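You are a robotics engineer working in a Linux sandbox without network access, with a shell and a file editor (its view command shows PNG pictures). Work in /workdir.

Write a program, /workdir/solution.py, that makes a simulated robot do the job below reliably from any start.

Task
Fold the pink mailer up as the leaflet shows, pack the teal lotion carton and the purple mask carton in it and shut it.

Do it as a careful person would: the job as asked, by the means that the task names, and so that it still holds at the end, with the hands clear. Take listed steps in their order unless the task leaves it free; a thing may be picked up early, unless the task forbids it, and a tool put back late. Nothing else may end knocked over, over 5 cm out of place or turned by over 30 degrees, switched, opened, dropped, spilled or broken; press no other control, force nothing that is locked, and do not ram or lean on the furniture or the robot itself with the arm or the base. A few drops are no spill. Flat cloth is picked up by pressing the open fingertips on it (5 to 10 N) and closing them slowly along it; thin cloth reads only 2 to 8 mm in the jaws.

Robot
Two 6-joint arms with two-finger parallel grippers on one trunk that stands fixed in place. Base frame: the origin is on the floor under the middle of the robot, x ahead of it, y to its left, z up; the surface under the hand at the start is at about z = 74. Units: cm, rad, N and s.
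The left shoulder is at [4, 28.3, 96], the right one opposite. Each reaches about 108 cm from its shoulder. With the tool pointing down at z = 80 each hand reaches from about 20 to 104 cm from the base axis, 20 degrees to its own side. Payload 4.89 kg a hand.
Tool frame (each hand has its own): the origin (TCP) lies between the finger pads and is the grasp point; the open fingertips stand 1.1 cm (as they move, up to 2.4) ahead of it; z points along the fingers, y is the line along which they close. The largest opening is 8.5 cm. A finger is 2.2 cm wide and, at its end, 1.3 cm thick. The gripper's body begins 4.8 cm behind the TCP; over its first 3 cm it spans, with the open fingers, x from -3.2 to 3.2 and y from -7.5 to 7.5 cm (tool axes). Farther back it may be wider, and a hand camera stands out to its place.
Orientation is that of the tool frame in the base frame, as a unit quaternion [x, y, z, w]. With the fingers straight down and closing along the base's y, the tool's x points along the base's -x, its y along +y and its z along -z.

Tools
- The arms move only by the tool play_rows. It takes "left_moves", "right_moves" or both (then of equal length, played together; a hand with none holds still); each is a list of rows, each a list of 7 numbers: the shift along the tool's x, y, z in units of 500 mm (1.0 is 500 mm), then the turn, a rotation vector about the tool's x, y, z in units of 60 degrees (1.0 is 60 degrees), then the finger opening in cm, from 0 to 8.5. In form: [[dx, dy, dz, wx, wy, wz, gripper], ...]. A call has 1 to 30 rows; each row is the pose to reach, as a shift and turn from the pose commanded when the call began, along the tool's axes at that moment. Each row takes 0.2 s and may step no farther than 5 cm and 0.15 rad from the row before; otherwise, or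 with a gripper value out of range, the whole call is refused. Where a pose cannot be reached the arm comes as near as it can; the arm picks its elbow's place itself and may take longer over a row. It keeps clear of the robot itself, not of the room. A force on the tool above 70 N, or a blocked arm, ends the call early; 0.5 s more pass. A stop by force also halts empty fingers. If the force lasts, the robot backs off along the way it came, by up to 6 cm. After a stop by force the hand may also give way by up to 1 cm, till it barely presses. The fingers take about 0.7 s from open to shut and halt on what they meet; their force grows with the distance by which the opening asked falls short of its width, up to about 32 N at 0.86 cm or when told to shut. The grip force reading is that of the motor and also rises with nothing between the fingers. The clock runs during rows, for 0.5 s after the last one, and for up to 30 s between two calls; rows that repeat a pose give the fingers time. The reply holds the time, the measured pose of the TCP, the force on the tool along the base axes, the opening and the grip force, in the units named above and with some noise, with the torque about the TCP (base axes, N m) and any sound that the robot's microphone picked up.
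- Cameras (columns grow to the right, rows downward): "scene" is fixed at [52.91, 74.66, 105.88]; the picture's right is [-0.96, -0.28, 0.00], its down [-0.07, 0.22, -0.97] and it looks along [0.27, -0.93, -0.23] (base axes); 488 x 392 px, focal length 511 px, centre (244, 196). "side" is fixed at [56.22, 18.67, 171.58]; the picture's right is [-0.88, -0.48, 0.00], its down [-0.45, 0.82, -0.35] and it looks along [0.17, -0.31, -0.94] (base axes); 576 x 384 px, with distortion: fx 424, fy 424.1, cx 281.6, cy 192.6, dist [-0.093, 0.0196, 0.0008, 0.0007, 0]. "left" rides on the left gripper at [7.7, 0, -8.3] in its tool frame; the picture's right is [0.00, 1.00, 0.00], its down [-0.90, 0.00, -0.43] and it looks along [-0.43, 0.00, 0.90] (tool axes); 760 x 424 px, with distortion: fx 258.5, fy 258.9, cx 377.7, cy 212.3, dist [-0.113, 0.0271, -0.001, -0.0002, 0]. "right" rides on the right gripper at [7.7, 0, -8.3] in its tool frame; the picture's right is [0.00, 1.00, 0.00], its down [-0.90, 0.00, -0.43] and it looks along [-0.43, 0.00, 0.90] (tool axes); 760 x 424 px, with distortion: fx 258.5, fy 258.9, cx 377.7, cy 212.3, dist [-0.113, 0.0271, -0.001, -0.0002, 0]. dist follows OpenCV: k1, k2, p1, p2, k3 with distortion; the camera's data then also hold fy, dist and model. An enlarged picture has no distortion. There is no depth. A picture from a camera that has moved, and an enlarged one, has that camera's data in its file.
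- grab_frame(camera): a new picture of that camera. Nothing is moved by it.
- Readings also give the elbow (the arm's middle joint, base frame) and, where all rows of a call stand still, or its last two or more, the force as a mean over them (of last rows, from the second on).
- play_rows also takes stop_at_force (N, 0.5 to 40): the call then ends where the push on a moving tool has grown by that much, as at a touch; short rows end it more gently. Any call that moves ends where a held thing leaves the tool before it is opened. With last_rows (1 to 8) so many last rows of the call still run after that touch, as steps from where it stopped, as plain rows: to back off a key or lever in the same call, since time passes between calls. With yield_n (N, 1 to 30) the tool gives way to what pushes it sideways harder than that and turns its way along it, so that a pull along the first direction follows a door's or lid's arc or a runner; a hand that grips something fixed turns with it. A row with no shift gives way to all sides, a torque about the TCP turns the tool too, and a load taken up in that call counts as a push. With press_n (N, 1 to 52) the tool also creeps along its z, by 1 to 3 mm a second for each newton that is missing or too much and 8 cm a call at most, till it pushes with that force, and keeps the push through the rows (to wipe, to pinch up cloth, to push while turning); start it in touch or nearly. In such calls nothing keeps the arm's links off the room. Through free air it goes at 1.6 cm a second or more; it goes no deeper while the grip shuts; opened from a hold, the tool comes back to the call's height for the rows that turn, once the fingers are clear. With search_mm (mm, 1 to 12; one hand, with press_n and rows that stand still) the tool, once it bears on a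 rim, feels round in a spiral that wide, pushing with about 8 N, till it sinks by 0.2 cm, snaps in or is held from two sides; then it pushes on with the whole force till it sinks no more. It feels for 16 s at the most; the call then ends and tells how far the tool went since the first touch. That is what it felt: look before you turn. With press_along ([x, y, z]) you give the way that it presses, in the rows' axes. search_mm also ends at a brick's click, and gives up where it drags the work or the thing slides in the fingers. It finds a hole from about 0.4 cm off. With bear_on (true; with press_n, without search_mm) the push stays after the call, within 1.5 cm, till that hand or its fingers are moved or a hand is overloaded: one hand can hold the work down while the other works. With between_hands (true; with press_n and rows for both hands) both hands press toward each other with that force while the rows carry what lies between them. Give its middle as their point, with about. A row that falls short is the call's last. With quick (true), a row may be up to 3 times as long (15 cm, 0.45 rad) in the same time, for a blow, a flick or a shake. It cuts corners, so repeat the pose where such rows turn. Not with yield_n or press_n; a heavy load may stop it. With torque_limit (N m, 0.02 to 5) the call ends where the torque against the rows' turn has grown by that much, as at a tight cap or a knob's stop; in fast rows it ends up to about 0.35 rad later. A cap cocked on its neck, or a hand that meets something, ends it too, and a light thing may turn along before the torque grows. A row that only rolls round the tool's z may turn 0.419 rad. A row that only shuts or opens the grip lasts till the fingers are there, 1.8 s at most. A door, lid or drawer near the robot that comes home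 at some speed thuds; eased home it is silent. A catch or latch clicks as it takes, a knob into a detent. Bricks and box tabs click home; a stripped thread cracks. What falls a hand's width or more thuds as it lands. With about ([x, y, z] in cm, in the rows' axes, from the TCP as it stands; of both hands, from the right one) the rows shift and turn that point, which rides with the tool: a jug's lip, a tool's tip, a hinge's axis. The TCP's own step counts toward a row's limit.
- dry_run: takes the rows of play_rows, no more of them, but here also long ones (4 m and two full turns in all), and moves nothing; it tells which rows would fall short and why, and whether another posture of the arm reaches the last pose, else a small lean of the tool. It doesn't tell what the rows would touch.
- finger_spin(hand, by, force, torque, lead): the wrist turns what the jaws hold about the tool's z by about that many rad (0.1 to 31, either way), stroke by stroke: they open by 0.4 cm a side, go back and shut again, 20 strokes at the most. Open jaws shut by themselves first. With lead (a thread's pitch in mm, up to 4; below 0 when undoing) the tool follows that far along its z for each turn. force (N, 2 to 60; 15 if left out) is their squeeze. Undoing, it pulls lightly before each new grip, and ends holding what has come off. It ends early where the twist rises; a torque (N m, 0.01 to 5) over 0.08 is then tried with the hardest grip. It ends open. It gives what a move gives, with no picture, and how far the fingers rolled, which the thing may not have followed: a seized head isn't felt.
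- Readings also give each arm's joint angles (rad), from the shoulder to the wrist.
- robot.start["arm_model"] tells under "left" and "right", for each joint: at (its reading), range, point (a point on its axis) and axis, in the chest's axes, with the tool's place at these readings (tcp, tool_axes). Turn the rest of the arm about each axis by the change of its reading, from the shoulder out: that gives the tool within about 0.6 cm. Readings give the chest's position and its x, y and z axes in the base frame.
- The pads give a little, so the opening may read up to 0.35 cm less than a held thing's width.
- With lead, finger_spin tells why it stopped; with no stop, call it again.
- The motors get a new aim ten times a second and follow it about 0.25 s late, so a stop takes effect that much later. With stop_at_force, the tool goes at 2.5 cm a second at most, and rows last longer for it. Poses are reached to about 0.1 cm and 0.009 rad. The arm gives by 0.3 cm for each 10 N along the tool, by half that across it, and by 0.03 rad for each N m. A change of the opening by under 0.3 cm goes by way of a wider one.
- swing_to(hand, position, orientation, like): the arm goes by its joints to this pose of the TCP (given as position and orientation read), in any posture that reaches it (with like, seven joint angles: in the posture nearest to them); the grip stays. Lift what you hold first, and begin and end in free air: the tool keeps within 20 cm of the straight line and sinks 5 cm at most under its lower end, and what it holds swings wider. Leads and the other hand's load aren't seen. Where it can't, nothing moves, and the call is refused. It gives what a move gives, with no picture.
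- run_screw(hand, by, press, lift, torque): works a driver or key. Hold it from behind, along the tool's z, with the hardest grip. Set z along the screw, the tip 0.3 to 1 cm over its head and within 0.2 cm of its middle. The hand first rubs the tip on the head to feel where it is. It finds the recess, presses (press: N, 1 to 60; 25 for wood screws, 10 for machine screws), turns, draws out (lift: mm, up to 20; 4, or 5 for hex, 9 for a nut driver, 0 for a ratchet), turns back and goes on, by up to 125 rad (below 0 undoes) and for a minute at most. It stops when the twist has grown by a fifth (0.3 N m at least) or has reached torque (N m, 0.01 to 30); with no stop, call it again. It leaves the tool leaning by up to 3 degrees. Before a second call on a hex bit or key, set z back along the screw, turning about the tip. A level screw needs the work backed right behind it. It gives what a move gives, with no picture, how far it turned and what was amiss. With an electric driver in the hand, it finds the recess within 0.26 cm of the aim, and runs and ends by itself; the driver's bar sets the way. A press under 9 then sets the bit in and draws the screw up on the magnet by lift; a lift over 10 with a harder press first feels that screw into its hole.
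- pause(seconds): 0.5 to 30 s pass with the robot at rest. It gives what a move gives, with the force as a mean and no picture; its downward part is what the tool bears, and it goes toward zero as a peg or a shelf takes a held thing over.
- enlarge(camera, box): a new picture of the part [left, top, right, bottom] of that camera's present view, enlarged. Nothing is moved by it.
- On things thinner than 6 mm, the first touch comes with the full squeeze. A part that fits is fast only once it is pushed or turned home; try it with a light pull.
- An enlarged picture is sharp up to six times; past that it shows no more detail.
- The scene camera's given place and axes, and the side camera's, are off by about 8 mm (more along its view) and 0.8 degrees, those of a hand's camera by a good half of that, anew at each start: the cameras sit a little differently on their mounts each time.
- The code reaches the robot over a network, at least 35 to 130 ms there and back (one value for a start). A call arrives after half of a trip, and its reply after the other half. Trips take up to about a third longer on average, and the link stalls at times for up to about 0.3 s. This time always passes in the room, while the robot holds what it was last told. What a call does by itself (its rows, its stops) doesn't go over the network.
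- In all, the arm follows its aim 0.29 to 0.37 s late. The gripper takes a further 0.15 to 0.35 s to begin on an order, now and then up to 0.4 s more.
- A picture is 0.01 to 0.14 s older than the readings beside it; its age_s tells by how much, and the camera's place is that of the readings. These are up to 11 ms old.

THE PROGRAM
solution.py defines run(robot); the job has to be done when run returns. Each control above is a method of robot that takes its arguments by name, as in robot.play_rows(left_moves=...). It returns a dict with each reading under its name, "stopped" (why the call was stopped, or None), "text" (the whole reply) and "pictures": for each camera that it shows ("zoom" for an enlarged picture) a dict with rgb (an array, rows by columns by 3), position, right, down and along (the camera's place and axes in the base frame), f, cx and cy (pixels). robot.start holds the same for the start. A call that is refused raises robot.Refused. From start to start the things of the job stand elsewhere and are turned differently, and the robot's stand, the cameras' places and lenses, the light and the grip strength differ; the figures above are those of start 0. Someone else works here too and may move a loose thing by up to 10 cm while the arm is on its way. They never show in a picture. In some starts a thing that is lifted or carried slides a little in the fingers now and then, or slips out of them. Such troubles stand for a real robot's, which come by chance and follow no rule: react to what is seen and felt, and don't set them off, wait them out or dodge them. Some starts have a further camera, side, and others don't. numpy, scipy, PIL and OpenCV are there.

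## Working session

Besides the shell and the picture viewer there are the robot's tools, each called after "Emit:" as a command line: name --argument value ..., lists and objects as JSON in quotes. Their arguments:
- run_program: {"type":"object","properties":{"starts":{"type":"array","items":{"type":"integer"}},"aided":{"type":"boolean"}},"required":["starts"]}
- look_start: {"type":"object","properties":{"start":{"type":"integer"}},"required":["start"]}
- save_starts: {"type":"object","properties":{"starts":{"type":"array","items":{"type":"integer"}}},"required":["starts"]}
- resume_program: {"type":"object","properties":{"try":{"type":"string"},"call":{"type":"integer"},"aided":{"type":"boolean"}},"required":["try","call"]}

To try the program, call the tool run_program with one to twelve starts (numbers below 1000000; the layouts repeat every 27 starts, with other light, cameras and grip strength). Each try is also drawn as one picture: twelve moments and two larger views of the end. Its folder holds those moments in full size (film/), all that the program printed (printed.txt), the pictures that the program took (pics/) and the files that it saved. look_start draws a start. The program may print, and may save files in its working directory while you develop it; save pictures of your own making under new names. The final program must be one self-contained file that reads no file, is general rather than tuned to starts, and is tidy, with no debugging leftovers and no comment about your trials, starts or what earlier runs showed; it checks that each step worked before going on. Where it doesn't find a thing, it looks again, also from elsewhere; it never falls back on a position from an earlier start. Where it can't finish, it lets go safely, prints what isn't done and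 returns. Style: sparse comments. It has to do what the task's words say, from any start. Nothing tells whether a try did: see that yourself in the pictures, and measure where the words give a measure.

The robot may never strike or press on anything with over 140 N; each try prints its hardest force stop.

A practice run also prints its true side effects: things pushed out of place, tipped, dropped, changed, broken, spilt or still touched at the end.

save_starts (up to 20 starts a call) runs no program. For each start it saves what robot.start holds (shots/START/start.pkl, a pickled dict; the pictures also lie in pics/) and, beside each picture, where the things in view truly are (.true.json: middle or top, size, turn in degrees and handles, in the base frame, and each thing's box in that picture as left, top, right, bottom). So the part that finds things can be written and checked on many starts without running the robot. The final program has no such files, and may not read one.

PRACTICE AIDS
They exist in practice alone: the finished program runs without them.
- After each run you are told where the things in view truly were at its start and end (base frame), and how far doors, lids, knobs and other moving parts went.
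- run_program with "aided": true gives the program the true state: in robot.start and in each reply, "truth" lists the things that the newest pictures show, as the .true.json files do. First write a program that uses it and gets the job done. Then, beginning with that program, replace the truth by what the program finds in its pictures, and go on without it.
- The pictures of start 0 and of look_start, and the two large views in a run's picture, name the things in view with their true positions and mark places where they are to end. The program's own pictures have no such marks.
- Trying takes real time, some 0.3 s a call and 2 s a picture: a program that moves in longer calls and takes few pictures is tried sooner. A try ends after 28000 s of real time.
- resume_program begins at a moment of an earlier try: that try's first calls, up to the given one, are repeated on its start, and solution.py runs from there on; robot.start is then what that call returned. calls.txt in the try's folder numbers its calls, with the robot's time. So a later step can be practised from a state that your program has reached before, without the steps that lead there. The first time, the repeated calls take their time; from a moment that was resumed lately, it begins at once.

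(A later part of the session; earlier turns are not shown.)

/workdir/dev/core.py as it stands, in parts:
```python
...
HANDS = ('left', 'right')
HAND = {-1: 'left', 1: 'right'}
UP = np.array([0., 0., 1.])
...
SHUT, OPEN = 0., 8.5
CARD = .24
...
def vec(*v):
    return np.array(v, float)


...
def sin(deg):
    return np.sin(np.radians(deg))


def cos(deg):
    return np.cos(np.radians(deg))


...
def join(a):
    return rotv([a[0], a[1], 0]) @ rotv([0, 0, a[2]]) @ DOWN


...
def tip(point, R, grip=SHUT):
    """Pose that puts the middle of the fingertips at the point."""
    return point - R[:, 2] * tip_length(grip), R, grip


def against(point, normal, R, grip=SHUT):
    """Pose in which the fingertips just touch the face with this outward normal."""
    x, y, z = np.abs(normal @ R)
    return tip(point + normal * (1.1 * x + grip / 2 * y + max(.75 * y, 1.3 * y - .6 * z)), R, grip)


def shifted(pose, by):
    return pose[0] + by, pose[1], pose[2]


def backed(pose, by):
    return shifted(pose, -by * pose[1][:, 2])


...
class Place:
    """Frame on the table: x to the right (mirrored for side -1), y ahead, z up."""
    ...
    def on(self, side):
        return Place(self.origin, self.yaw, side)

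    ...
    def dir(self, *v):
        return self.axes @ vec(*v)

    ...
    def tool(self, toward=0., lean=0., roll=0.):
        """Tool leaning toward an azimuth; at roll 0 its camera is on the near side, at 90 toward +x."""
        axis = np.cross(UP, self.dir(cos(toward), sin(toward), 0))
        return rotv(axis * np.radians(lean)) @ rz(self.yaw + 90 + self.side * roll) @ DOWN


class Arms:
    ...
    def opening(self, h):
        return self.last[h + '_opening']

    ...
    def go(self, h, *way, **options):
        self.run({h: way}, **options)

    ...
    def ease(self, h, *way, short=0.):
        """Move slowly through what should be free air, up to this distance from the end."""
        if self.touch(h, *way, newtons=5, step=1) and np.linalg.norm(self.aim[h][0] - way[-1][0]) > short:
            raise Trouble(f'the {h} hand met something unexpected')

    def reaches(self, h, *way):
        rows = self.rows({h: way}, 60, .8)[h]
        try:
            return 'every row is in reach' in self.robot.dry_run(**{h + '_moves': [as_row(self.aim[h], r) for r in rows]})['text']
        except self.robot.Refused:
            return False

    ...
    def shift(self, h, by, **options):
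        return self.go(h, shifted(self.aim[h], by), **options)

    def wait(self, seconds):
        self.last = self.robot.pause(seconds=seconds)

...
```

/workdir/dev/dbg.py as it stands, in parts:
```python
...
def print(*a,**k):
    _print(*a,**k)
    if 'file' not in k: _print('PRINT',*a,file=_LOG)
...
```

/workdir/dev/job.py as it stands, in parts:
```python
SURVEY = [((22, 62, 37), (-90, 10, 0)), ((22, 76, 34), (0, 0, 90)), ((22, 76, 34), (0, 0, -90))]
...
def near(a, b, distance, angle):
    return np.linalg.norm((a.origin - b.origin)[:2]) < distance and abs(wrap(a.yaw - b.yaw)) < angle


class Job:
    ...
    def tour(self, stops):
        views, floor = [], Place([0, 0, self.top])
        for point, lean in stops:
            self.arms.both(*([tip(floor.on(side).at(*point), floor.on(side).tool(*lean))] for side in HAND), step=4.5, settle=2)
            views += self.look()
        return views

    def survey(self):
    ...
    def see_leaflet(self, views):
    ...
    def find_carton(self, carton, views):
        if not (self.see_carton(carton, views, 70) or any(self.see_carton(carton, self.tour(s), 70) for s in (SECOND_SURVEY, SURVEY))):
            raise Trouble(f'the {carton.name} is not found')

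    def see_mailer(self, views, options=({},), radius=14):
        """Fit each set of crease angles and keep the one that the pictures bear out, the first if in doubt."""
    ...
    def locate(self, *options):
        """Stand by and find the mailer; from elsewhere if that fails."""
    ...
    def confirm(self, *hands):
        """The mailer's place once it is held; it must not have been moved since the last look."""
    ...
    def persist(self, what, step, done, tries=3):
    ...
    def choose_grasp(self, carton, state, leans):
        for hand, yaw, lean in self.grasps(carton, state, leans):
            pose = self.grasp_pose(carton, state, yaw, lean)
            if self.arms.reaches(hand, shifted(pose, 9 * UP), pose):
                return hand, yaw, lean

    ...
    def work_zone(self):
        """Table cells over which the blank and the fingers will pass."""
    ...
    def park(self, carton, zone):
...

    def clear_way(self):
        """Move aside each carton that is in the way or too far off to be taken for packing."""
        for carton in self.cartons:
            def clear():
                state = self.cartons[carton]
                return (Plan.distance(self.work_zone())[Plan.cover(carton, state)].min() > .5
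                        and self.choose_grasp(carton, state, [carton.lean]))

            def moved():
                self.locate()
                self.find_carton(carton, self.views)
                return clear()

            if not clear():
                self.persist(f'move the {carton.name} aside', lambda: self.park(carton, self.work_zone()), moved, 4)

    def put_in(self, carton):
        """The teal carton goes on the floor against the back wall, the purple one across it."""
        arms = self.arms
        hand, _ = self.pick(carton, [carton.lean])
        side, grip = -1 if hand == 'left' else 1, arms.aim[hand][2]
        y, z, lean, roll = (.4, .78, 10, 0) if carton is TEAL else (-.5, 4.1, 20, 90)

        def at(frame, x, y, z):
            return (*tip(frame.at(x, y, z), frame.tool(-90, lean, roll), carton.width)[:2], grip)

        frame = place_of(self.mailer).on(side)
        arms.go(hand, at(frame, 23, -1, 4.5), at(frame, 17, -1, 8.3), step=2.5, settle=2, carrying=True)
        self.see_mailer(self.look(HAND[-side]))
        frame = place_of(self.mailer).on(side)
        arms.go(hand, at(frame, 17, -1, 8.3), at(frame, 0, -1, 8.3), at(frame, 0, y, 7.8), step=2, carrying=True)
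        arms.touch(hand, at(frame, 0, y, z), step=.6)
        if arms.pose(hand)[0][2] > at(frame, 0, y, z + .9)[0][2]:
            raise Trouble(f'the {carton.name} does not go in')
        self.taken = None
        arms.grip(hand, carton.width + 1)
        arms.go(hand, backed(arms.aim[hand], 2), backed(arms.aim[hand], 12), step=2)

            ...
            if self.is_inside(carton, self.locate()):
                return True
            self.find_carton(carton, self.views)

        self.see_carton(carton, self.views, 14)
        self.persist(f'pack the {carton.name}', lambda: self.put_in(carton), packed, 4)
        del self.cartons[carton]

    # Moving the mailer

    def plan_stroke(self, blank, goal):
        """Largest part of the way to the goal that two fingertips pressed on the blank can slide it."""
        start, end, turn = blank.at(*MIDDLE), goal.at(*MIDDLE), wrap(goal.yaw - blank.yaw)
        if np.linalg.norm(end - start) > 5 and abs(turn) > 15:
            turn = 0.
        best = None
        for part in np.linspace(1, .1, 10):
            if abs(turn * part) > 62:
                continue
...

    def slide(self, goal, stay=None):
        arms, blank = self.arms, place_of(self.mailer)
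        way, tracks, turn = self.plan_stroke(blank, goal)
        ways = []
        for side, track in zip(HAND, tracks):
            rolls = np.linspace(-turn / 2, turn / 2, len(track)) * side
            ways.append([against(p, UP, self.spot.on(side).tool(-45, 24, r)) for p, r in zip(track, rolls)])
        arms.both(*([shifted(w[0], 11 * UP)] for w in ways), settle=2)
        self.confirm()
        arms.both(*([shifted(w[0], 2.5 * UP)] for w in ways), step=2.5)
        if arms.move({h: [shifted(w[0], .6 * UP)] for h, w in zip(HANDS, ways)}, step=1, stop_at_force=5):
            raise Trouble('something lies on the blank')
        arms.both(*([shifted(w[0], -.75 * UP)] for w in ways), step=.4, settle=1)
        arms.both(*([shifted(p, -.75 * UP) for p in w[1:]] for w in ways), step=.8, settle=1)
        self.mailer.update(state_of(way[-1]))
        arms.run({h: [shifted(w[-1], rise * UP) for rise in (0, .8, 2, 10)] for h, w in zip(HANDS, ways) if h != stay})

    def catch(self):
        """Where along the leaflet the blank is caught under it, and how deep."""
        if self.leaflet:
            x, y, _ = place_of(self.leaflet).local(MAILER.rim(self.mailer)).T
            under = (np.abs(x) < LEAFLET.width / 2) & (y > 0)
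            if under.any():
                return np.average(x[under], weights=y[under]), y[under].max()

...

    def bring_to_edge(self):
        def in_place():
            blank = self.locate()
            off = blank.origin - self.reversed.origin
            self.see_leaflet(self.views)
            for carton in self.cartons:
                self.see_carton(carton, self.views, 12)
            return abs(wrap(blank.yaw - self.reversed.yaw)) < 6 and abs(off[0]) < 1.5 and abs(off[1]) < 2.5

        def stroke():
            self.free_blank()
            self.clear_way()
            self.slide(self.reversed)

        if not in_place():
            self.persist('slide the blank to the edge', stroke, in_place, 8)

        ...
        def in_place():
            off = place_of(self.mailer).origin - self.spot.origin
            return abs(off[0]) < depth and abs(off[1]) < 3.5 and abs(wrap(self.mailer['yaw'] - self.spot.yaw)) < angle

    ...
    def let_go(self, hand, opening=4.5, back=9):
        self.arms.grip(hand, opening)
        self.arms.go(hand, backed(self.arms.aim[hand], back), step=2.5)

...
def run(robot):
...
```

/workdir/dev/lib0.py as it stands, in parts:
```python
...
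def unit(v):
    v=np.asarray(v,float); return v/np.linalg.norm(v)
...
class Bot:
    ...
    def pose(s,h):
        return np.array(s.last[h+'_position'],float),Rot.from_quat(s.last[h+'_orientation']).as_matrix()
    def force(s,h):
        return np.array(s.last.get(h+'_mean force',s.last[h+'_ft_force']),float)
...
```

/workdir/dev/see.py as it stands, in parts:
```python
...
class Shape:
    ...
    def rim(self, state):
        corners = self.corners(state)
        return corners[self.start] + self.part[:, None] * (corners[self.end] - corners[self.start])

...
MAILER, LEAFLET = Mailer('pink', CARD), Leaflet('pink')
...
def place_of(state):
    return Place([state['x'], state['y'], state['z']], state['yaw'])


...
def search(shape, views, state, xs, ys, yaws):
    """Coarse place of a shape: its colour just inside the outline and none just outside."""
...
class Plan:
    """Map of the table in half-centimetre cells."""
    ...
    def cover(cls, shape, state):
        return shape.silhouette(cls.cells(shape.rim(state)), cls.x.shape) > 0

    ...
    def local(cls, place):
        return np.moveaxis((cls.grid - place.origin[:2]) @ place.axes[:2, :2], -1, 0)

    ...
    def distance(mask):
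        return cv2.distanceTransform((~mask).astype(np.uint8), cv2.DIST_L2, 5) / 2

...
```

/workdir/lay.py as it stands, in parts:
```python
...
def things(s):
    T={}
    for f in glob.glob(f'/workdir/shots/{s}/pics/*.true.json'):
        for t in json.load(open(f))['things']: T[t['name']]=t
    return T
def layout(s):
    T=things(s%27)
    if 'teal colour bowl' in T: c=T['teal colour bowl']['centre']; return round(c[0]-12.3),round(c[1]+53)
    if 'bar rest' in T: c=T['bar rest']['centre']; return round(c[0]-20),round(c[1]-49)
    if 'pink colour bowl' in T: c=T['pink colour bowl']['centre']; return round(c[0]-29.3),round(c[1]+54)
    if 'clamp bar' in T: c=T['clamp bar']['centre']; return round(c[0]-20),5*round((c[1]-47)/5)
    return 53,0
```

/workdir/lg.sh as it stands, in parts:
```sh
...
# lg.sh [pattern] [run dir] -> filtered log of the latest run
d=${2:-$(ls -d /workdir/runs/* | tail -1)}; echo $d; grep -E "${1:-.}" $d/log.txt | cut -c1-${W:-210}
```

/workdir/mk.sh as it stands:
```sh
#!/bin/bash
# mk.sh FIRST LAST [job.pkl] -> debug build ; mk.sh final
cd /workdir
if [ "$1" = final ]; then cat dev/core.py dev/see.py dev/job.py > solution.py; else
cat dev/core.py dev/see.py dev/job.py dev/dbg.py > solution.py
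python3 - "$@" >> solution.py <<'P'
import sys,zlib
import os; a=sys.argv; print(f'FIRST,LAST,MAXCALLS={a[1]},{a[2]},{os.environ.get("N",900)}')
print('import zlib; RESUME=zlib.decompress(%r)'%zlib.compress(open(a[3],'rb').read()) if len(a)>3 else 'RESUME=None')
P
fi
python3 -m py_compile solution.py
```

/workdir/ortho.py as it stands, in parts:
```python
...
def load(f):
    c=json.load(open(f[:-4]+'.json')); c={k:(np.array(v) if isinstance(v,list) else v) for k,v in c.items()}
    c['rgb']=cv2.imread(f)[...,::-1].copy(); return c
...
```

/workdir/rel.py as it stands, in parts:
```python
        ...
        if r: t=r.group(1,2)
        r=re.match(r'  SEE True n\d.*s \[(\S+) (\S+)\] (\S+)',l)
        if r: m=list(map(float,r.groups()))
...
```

```bash
cd /workdir && python3 - <<'E'
s=open('dev/job.py').read()
a=s.index('    def catch(self):'); b=s.index('    def bring_to_edge(self):')
s=s[:a]+s[b:]
new='''    # Freeing the blank from the leaflet's stand

    def catch(self):
        """Where along the stand the blank reaches under it, and how deep."""
        if self.leaflet:
            x, y, _ = place_of(self.leaflet).local(MAILER.rim(self.mailer)).T
            under = (np.abs(x) < LEAFLET.width / 2) & (y > -.5)
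            if under.any():
                return np.average(x[under], weights=y[under] + .6), y[under].max()

    def level_tool(self, side):
        return self.spot.on(side).tool(-22, 84, -22)

    def pinch_points(self, side):
        """Points that level jaws can take from this side, in line with the catch; nearest first."""
        firm = Plan.grid[Plan.distance(~Plan.cover(MAILER, self.mailer)) > 2]
        points = np.c_[firm, np.full(len(firm), self.top + CARD / 2)]
        x, y, _ = place_of(self.leaflet).local(points).T
        points = points[np.abs(x - self.catch()[0]) < -.6 * y]
        across, _, along = np.moveaxis((MAILER.rim(self.mailer) - points[:, None]) @ self.level_tool(side), -1, 0)
        points = points[~((side * across * self.level_tool(side)[0, 0] * side < 3.5) & (along < -3.4 - .75 * np.minimum(np.abs(across), 3.5))).any(1)]
        return points[np.argsort(points[:, 0])]

    def draw_range(self, points):
        """Least and most draw with which each point overhangs the table and is not too near the trunk."""
        return points[:, 0] - self.edge + 2.3, points[:, 0] - np.sqrt(np.maximum(50 ** 2 - points[:, 1] ** 2, 0))

    def draw_needed(self, side):
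        least, most = self.draw_range(self.pinch_points(side))
        if not len(least):
            return np.inf
        to_reach = self.leaflet['x'] + self.catch()[1] - 94
        if ((least < 0) & (most > 0)).any() and (to_reach < 2.5 or most.max() < 2.5):
            return 0.
        return min(max(least.min() + 2.5, to_reach), most.max() - .3)

    def draw_out(self, side):
        """Slide the blank, and the stand with it, until it overhangs the table."""
        x, y = Plan.local(place_of(self.leaflet))
        both = Plan.cover(MAILER, self.mailer) | (np.abs(x) < LEAFLET.width / 2) & (y > 0) & (y < LEAFLET.depth)
        self.clear_way(cv2.dilate(both.astype(np.uint8), np.ones((1, 1 + 2 * int(abs(self.draw_needed(side))))), anchor=(0, 0)) > 0)
        blank = place_of(self.mailer)
        if self.catch() and np.isfinite(self.draw_needed(side)):
            self.slide(Place(blank.origin - vec(self.draw_needed(side), 0, 0), blank.yaw), exact=False)
            self.leaflet = {**self.leaflet, 'x': self.leaflet['x'] + self.mailer['x'] - blank.origin[0]}

    def on_board(self, leaflet, along, R, grip=SHUT):
        """Pose with the fingertips against the foot of the leaflet's board."""
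        board, slope = place_of(leaflet), LEAFLET.slope
        point = board.at(along, 2 * cos(slope), .4 + 2 * sin(slope))
        return against(point, board.dir(0, -sin(slope), cos(slope)), R, grip)

    def push_off(self, hand, pusher, way, distance):
        """Keep up a steady pull between the hands; the card creeps out, at times very slowly."""
        arms = self.arms
        wanted, start = min(.85 * arms.last[hand + '_grasp_force'], 30), arms.pose(pusher)[0]
        farthest, since, slack = 0., arms.last['time'], 0
        while arms.opening(hand) > .1 and farthest < distance and slack < 3 and arms.last['time'] < since + 120:
            pull = max(arms.force(hand) @ way, np.linalg.norm(arms.force(pusher)) - 20)
            slack = slack + 1 if pull < 3 and farthest > 3.5 else 0
            if abs(wanted - pull) < 1.5:
                arms.wait(12)
            elif arms.move({pusher: [shifted(arms.aim[pusher], way * np.clip(.03 * (wanted - pull), -.5, .8))]}, settle=2):
                break
            gone = (arms.pose(pusher)[0] - start) @ way
            if gone > farthest + .2:
                farthest, since = gone, arms.last['time']

    def pull_free(self):
        """One hand pinches the blank where it overhangs, the other pushes the stand off it."""
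        arms, catch_y = self.arms, place_of(self.leaflet).at(self.catch()[0], 0, 0)[1]
        side = min(HAND, key=lambda s: self.draw_needed(s) - np.clip(.5 * s * catch_y, -4, 4))
        hand, pusher, R = HAND[side], HAND[-side], self.level_tool(side)
        if self.draw_needed(side):
            self.draw_out(side)
        if not self.catch() or not len(self.pinch_points(side)):
            return
        point = self.pinch_points(side)[0]
        waiting = backed(tip(vec(self.edge - 3, point[1], self.top + 7), R, 5), 9)
        watching = tip(place_of(self.leaflet).at(0, -18, 24) * [1, 0, 1] + [0, catch_y + 8 * side, 0], self.spot.on(-side).tool(-50, 25), OPEN)
        arms.run({hand: [shifted(waiting, 5 * UP), waiting], pusher: [watching]}, step=4.5, settle=2)
        views = self.look(pusher)
        if not (self.see_mailer(views) and self.see_leaflet(views) and self.catch()):
            return
        points, (along, depth) = self.pinch_points(side), self.catch()
        for point in points[self.draw_range(points)[0] < 0][::-2][:8]:
            pinch = (*tip(point + R[:, 2], R)[:2], 5)
            if arms.reaches(hand, backed(pinch, 4), pinch):
                break
        else:
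            return
        board = place_of(self.leaflet)
        push = self.on_board(self.leaflet, np.clip(along, -15, 15), board.tool(-90, 35), OPEN)
        way = unit((board.at(along, 0, 0) - point) * [1, 1, 0])
        arms.run({hand: [shifted(backed(pinch, 6), 2 * UP), backed(pinch, 3.5)],
                  pusher: [shifted(push, 6 * UP - 5 * way), shifted(push, -2.5 * way)]})
        arms.ease(hand, pinch, short=1.5)
        self.pinch(hand)
        self.push_off(hand, pusher, way, 2.5 + depth + 4)
        arms.go(pusher, *[shifted(arms.aim[pusher], v) for v in (-2 * way, -4 * way, 12 * UP - 8 * way)], step=2)
        self.let_go(hand, 5, 6)
        arms.shift(hand, 14 * UP)

    def put_leaflet_back(self):
        arms, home = self.arms, {**self.home, 'x': self.home['x'] - 1}
        now, goal = ({HAND[side]: self.on_board(state, 12 * side, self.spot.on(side).tool(-60, 42)) for side in HAND} for state in (self.leaflet, home))
        arms.run({h: [shifted(pose, vec(-5, 0, 10)), shifted(pose, vec(-2, 0, 0))] for h, pose in now.items()})
        arms.move({h: [now[h], pose] for h, pose in goal.items()}, step=.7, stop_at_force=15)
        arms.run({h: [backed(arms.aim[h], 12)] for h in HANDS})

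    def free_blank(self):
        def look():
            self.locate()
            return self.see_leaflet(self.views) or self.see_leaflet(self.tour(SURVEY[:1]))

        if not self.catch():
            return
        try:
            self.persist('free the blank from the leaflet', self.pull_free, lambda: look() and not self.catch(), 8)
        finally:
            for _ in range(3):
                if self.leaflet['x'] > self.home['x'] + 1 or near(place_of(self.leaflet), place_of(self.home), 2.8, 10):
                    break
                self.put_leaflet_back()
                look()

    # Moving the mailer

'''
s=s.replace('    # Moving the mailer\n\n',new)
s=s.replace("(side * across * self.level_tool(side)[0, 0] * side < 3.5)","(across > -3.5)")
s=s.replace('''    def slide(self, goal, stay=None):''','''    def slide(self, goal, exact=True):''')
s=s.replace('''settle=2)
        self.confirm()
        arms.both(*([shifted(w[0], 2.5''','''settle=2)
        if exact:
            self.confirm()
        arms.both(*([shifted(w[0], 2.5''')
s=s.replace('''        arms.run({h: [shifted(w[-1], rise * UP) for rise in (0, .8, 2, 10)] for h, w in zip(HANDS, ways) if h != stay})''','''        arms.both(*([shifted(w[-1], rise * UP) for rise in (0, .8, 2, 10)] for w in ways))''')
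a=s.index('    def clear_way(self):'); b=s.index('    def put_in(self')
s=s[:a]+'''    def clear_way(self, swept=None):
        """Move aside each carton in the swept cells; without them, each that is in the way or too far off for packing."""
        for carton in self.cartons:
            def clear():
                state = self.cartons[carton]
                if swept is not None:
                    return not swept[Plan.cover(carton, state)].any()
                return (Plan.distance(self.work_zone())[Plan.cover(carton, state)].min() > .5
                        and self.choose_grasp(carton, state, [carton.lean]))

            def move():
                self.park(carton, self.work_zone() | (False if swept is None else swept))

            def moved():
                self.locate()
                self.see_leaflet(self.views)
                self.find_carton(carton, self.views)
                return clear()

            if not clear():
                self.persist(f'move the {carton.name} aside', move, moved, 4)

'''+s[b:]
s=s.replace('''        def stroke():
            self.free_blank()
            self.clear_way()
            self.slide(self.reversed)

        if not in_place():''','''        def stroke():
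            self.clear_way()
            if not self.catch():
                self.slide(self.reversed)

        self.free_blank()
        if not in_place():''')
open('dev/job.py','w').write(s)
E
sed -n 1,40p t9.py; cat lay.py | head -40
```

```text
exec(open('vt.py').read())
import pickle
L=pickle.load(open('leaflets.pkl','rb')); ims=[]
def px(p): return (int(200-p[1]*3.4), int(290-(p[0]-40)*3.4))
for s in (0,4,6,13,14,17,18,21,22,23):
    T=things(s); m=T['pink mailer']; st=dict(x=m['centre'][0],y=m['centre'][1],z=74,yaw=m['yaw']); e,o=layout(s)
    im=np.full((300,400,3),255,np.uint8); cv2.line(im,px((e,-60)),px((e,60)),(0,0,0))
    c=MAILER.corners(st)
    for k,f in enumerate(MAILER.first):
        n=MAILER.first[k+1] if k+1<len(MAILER.first) else len(c)
        cv2.polylines(im,[np.array([px(p) for p in c[f:n]])],True,(220,60,120))
    b=place_of(L[s]); cv2.polylines(im,[np.array([px(b.at(*p,0)) for p in ((-21,0),(21,0),(21,14),(-21,14))])],True,(0,0,200))
    for ca,col in ((TEAL,(0,150,150)),(PURPLE,(120,0,200))):
        t=T[ca.name]; cv2.fillPoly(im,[np.array([px(p) for p in ca.corners(dict(x=t['centre'][0],y=t['centre'][1],z=74,yaw=t['yaw']))[:4]])],col)
    cv2.circle(im,px((e+12.3,o-53)),22,(90,90,90)); cv2.circle(im,px((e+20,o+47)),12,(90,90,90))
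    cv2.putText(im,f"{s} e{e} over{e-c[:,0].min():.1f} L{L[s]['x']:.0f} {L[s]['yaw']:.0f}",(5,15),0,.5,(0,0,0)); ims.append(im)
tile(ims,4)
import json,glob
def things(s):
    T={}
    for f in glob.glob(f'/workdir/shots/{s}/pics/*.true.json'):
        for t in json.load(open(f))['things']: T[t['name']]=t
    return T
def layout(s):
    T=things(s%27)
    if 'teal colour bowl' in T: c=T['teal colour bowl']['centre']; return round(c[0]-12.3),round(c[1]+53)
    if 'bar rest' in T: c=T['bar rest']['centre']; return round(c[0]-20),round(c[1]-49)
    if 'pink colour bowl' in T: c=T['pink colour bowl']['centre']; return round(c[0]-29.3),round(c[1]+54)
    if 'clamp bar' in T: c=T['clamp bar']['centre']; return round(c[0]-20),5*round((c[1]-47)/5)
    return 53,0
```

```bash
cd /workdir && python3 - <<'E'
s=open('dev/job.py').read()
s=s.replace('''        def stroke():
            self.clear_way()
            if not self.catch():
                self.slide(self.reversed)
''','''        def stroke():
            if self.catch(.6):
                self.free_blank()
            self.clear_way()
            self.slide(self.reversed)
''')
s=s.replace('''    def catch(self):''','''    def catch(self, beyond=-.5):''').replace("(y > -.5)\n","(y > beyond)\n")
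open('dev/job.py','w').write(s)
E
cat > t15.py <<'E'
exec(open('vt.py').read()); exec(open('dev/job.py').read())
import pickle
L=pickle.load(open('leaflets.pkl','rb'))
for s in range(27):
    if s not in L: continue
    T=things(s); m=T['pink mailer']; e,o=layout(s)
    j=Job.__new__(Job); j.top=74.; j.edge=e; j.mailer=dict(x=m['centre'][0],y=m['centre'][1],z=74,yaw=m['yaw']); j.leaflet=L[s]; j.spot=Place([e+7.6,0,74],-90)
    c=j.catch(-2.5)
    if not j.catch():
        if c: print(s,'near',np.round(c[1],1))
        continue
    cy=place_of(j.leaflet).at(j.catch()[0],0,0)[1]; out=[]
    t=time.process_time()
    for side in HAND:
        P=j.pinch_points(side); le,mo=j.draw_range(P) if len(P) else (np.r_[0],np.r_[0]); d=j.draw_needed(side)
        ok=[k for k in np.arange(0,20,.5) if ((le<k)&(mo>k)).any()]
        out.append(f"{HAND[side][0]}: n{len(P)} P{P[0][:2] if len(P) else ''} draw {d:.1f} valid {ok[:1]}..{ok[-1:]} ({len(ok)/2})")
    print(s,'e',e,f"L{L[s]['x']:.0f} cy{cy:.0f} d{j.catch()[1]:.1f}",*out,f'{time.process_time()-t:.2f}s')
E
python3 t15.py | sed 's/np.float64//g'
```

```text
0 e 58 L100 cy2 d3.8 l: n49 P[65.  9.] draw 11.8 valid [(9.5)]..[(19.5)] (10.5) r: n52 P[65.  -2.5] draw 11.8 valid [(9.5)]..[(19.5)] (10.5) 0.61s
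4 e 53 L93 cy-9 d2.3 l: n28 P[54.5  3. ] draw 6.3 valid [(4.0)]..[(12.0)] (8.5) r: n189 P[54.5  3. ] draw 6.3 valid [(4.0)]..[(19.5)] (14.5) 0.39s
6 e 53 L93 cy-5 d1.7 l: n30 P[61.   2.5] draw 12.8 valid [(10.5)]..[(15.0)] (5.0) r: n56 P[ 59.5 -15.5] draw 11.3 valid [(9.0)]..[(19.5)] (11.0) 0.65s
10 near -1.2
13 e 53 L97 cy-6 d4.9 l: n68 P[64.5 -3.5] draw 16.3 valid [(14.0)]..[(19.5)] (6.0) r: n44 P[ 63.5 -14. ] draw 15.3 valid [(13.0)]..[(19.5)] (7.0) 0.43s
14 e 63 L99 cy11 d3.7 l: n54 P[62.5 23.5] draw 8.6 valid [(2.0)]..[(19.5)] (18.0) r: n28 P[62. 21.] draw 8.6 valid [(1.5)]..[(19.5)] (18.5) 0.52s
17 e 58 L96 cy13 d7.0 l: n50 P[68.5 22.5] draw 15.3 valid [(13.0)]..[(19.5)] (7.0) r: n5 P[71.  4.] draw 17.8 valid [(15.5)]..[(19.5)] (4.5) 0.44s
18 e 53 L99 cy-18 d1.5 l: n33 P[61.  -8.5] draw 12.8 valid [(10.5)]..[(18.5)] (8.5) r: n189 P[ 60. -12.] draw 11.8 valid [(9.5)]..[(19.5)] (9.5) 0.43s
21 e 58 L101 cy-20 d0.8 l: n42 P[63.5 -0.5] draw 10.3 valid [(8.0)]..[(18.0)] (10.5) r: n142 P[63.5  0. ] draw 10.3 valid [(8.0)]..[(19.5)] (12.0) 0.43s
22 e 53 L95 cy5 d6.1 l: n51 P[63.5  7.5] draw 15.3 valid [(13.0)]..[(19.5)] (6.5) r: n3 P[64.5  3.5] draw 16.3 valid [(14.0)]..[(18.0)] (2.0) 0.48s
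23 e 53 L101 cy10 d1.8 l: n70 P[64.   9.5] draw 15.8 valid [(13.5)]..[(19.5)] (5.5) r: n58 P[64.   9.5] draw 15.8 valid [(13.5)]..[(19.0)] (6.0) 0.43s
```

```bash
cd /workdir && N=330 ./mk.sh 0 1 && cat > wl.sh <<'E'
#!/bin/bash
# wl.sh run... -> relative poses and pulls
for r in "$@"; do echo "== $r"; python3 - /workdir/runs/$r <<'P'
import sys,re,os,numpy as np
m=None; pulls=[]; t=0; last=''; seq=[]
def nums(s): return [float(x) for x in re.findall(r'-?\d+\.?\d*',s)]
def flush():
    global pulls,seq
    if seq: print('  ',' '.join(seq)); seq=[]
    if pulls:
        n=int(os.environ.get('K',9)); k=sorted(set(np.linspace(0,len(pulls)-1,n).astype(int)))
        print('   PULL',len(pulls),' | '.join(pulls[i] for i in k)); pulls=[]
pos='?'
for l in open(sys.argv[1]+'/log.txt'):
    r=re.match(r'  SEE True n\d.*s \[(\S+) (\S+)\] (\S+)',l)
    if r: m=list(map(float,r.groups()))
    r=re.match(r'#(\d+) t(\d+) (\w+):',l)
    if r:
        t=int(r.group(2)); f=r.group(3)
        if f=='push_off':
            p=re.search(r' [lr]\[([^\]]*)\]',l); pos=f'{nums(p.group(1))[0]:.1f}' if p else pos
            F=[nums(x) for x in re.findall(r'F\[([^\]]*)\]',l)]; tr=re.search(r'\| \[([^\]]*)\]',l)
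            pulls.append(f"t{t} {pos} {F[0][0]:.0f}/{F[1][0]:.0f} m{nums(tr.group(1))[0] if tr else ''}")
        elif f!=last: seq.append(f'{f}@{t}#{r.group(1)}')
        last=f
        if 'STOP' in l and 'grown' not in l: seq.append('!'+l[l.index('STOP')+13:][:60].strip())
    if re.match(r'#\d+ dry',l) and 'every row' not in l and 'pull_free' in l: seq.append('x')
    r=re.match(r'  LEAF (\w+) \[(\S+)\] \[(\S+) (\S+)\] (\S+)\s+(.*)',l)
    if r and m:
        flush(); x,y,a=map(float,r.groups()[2:5]); c,s=np.cos(np.radians(a)),np.sin(np.radians(a)); dx,dy=m[0]-x,m[1]-y
        print(f't{t} {"" if r.group(1)=="True" else "UNSEEN "}L[{x:.0f} {y:.0f} {a:.0f}] M[{m[0]:.0f} {m[1]:.0f}] ryaw {(m[2]-a+180)%360-180:.0f} {r.group(6)}')
    if re.match(r'  (NOTE)|PRINT',l): flush(); print(re.sub(r' +',' ',l.rstrip())[:200])
flush()
P
done
E
```

```text
(no output)
```

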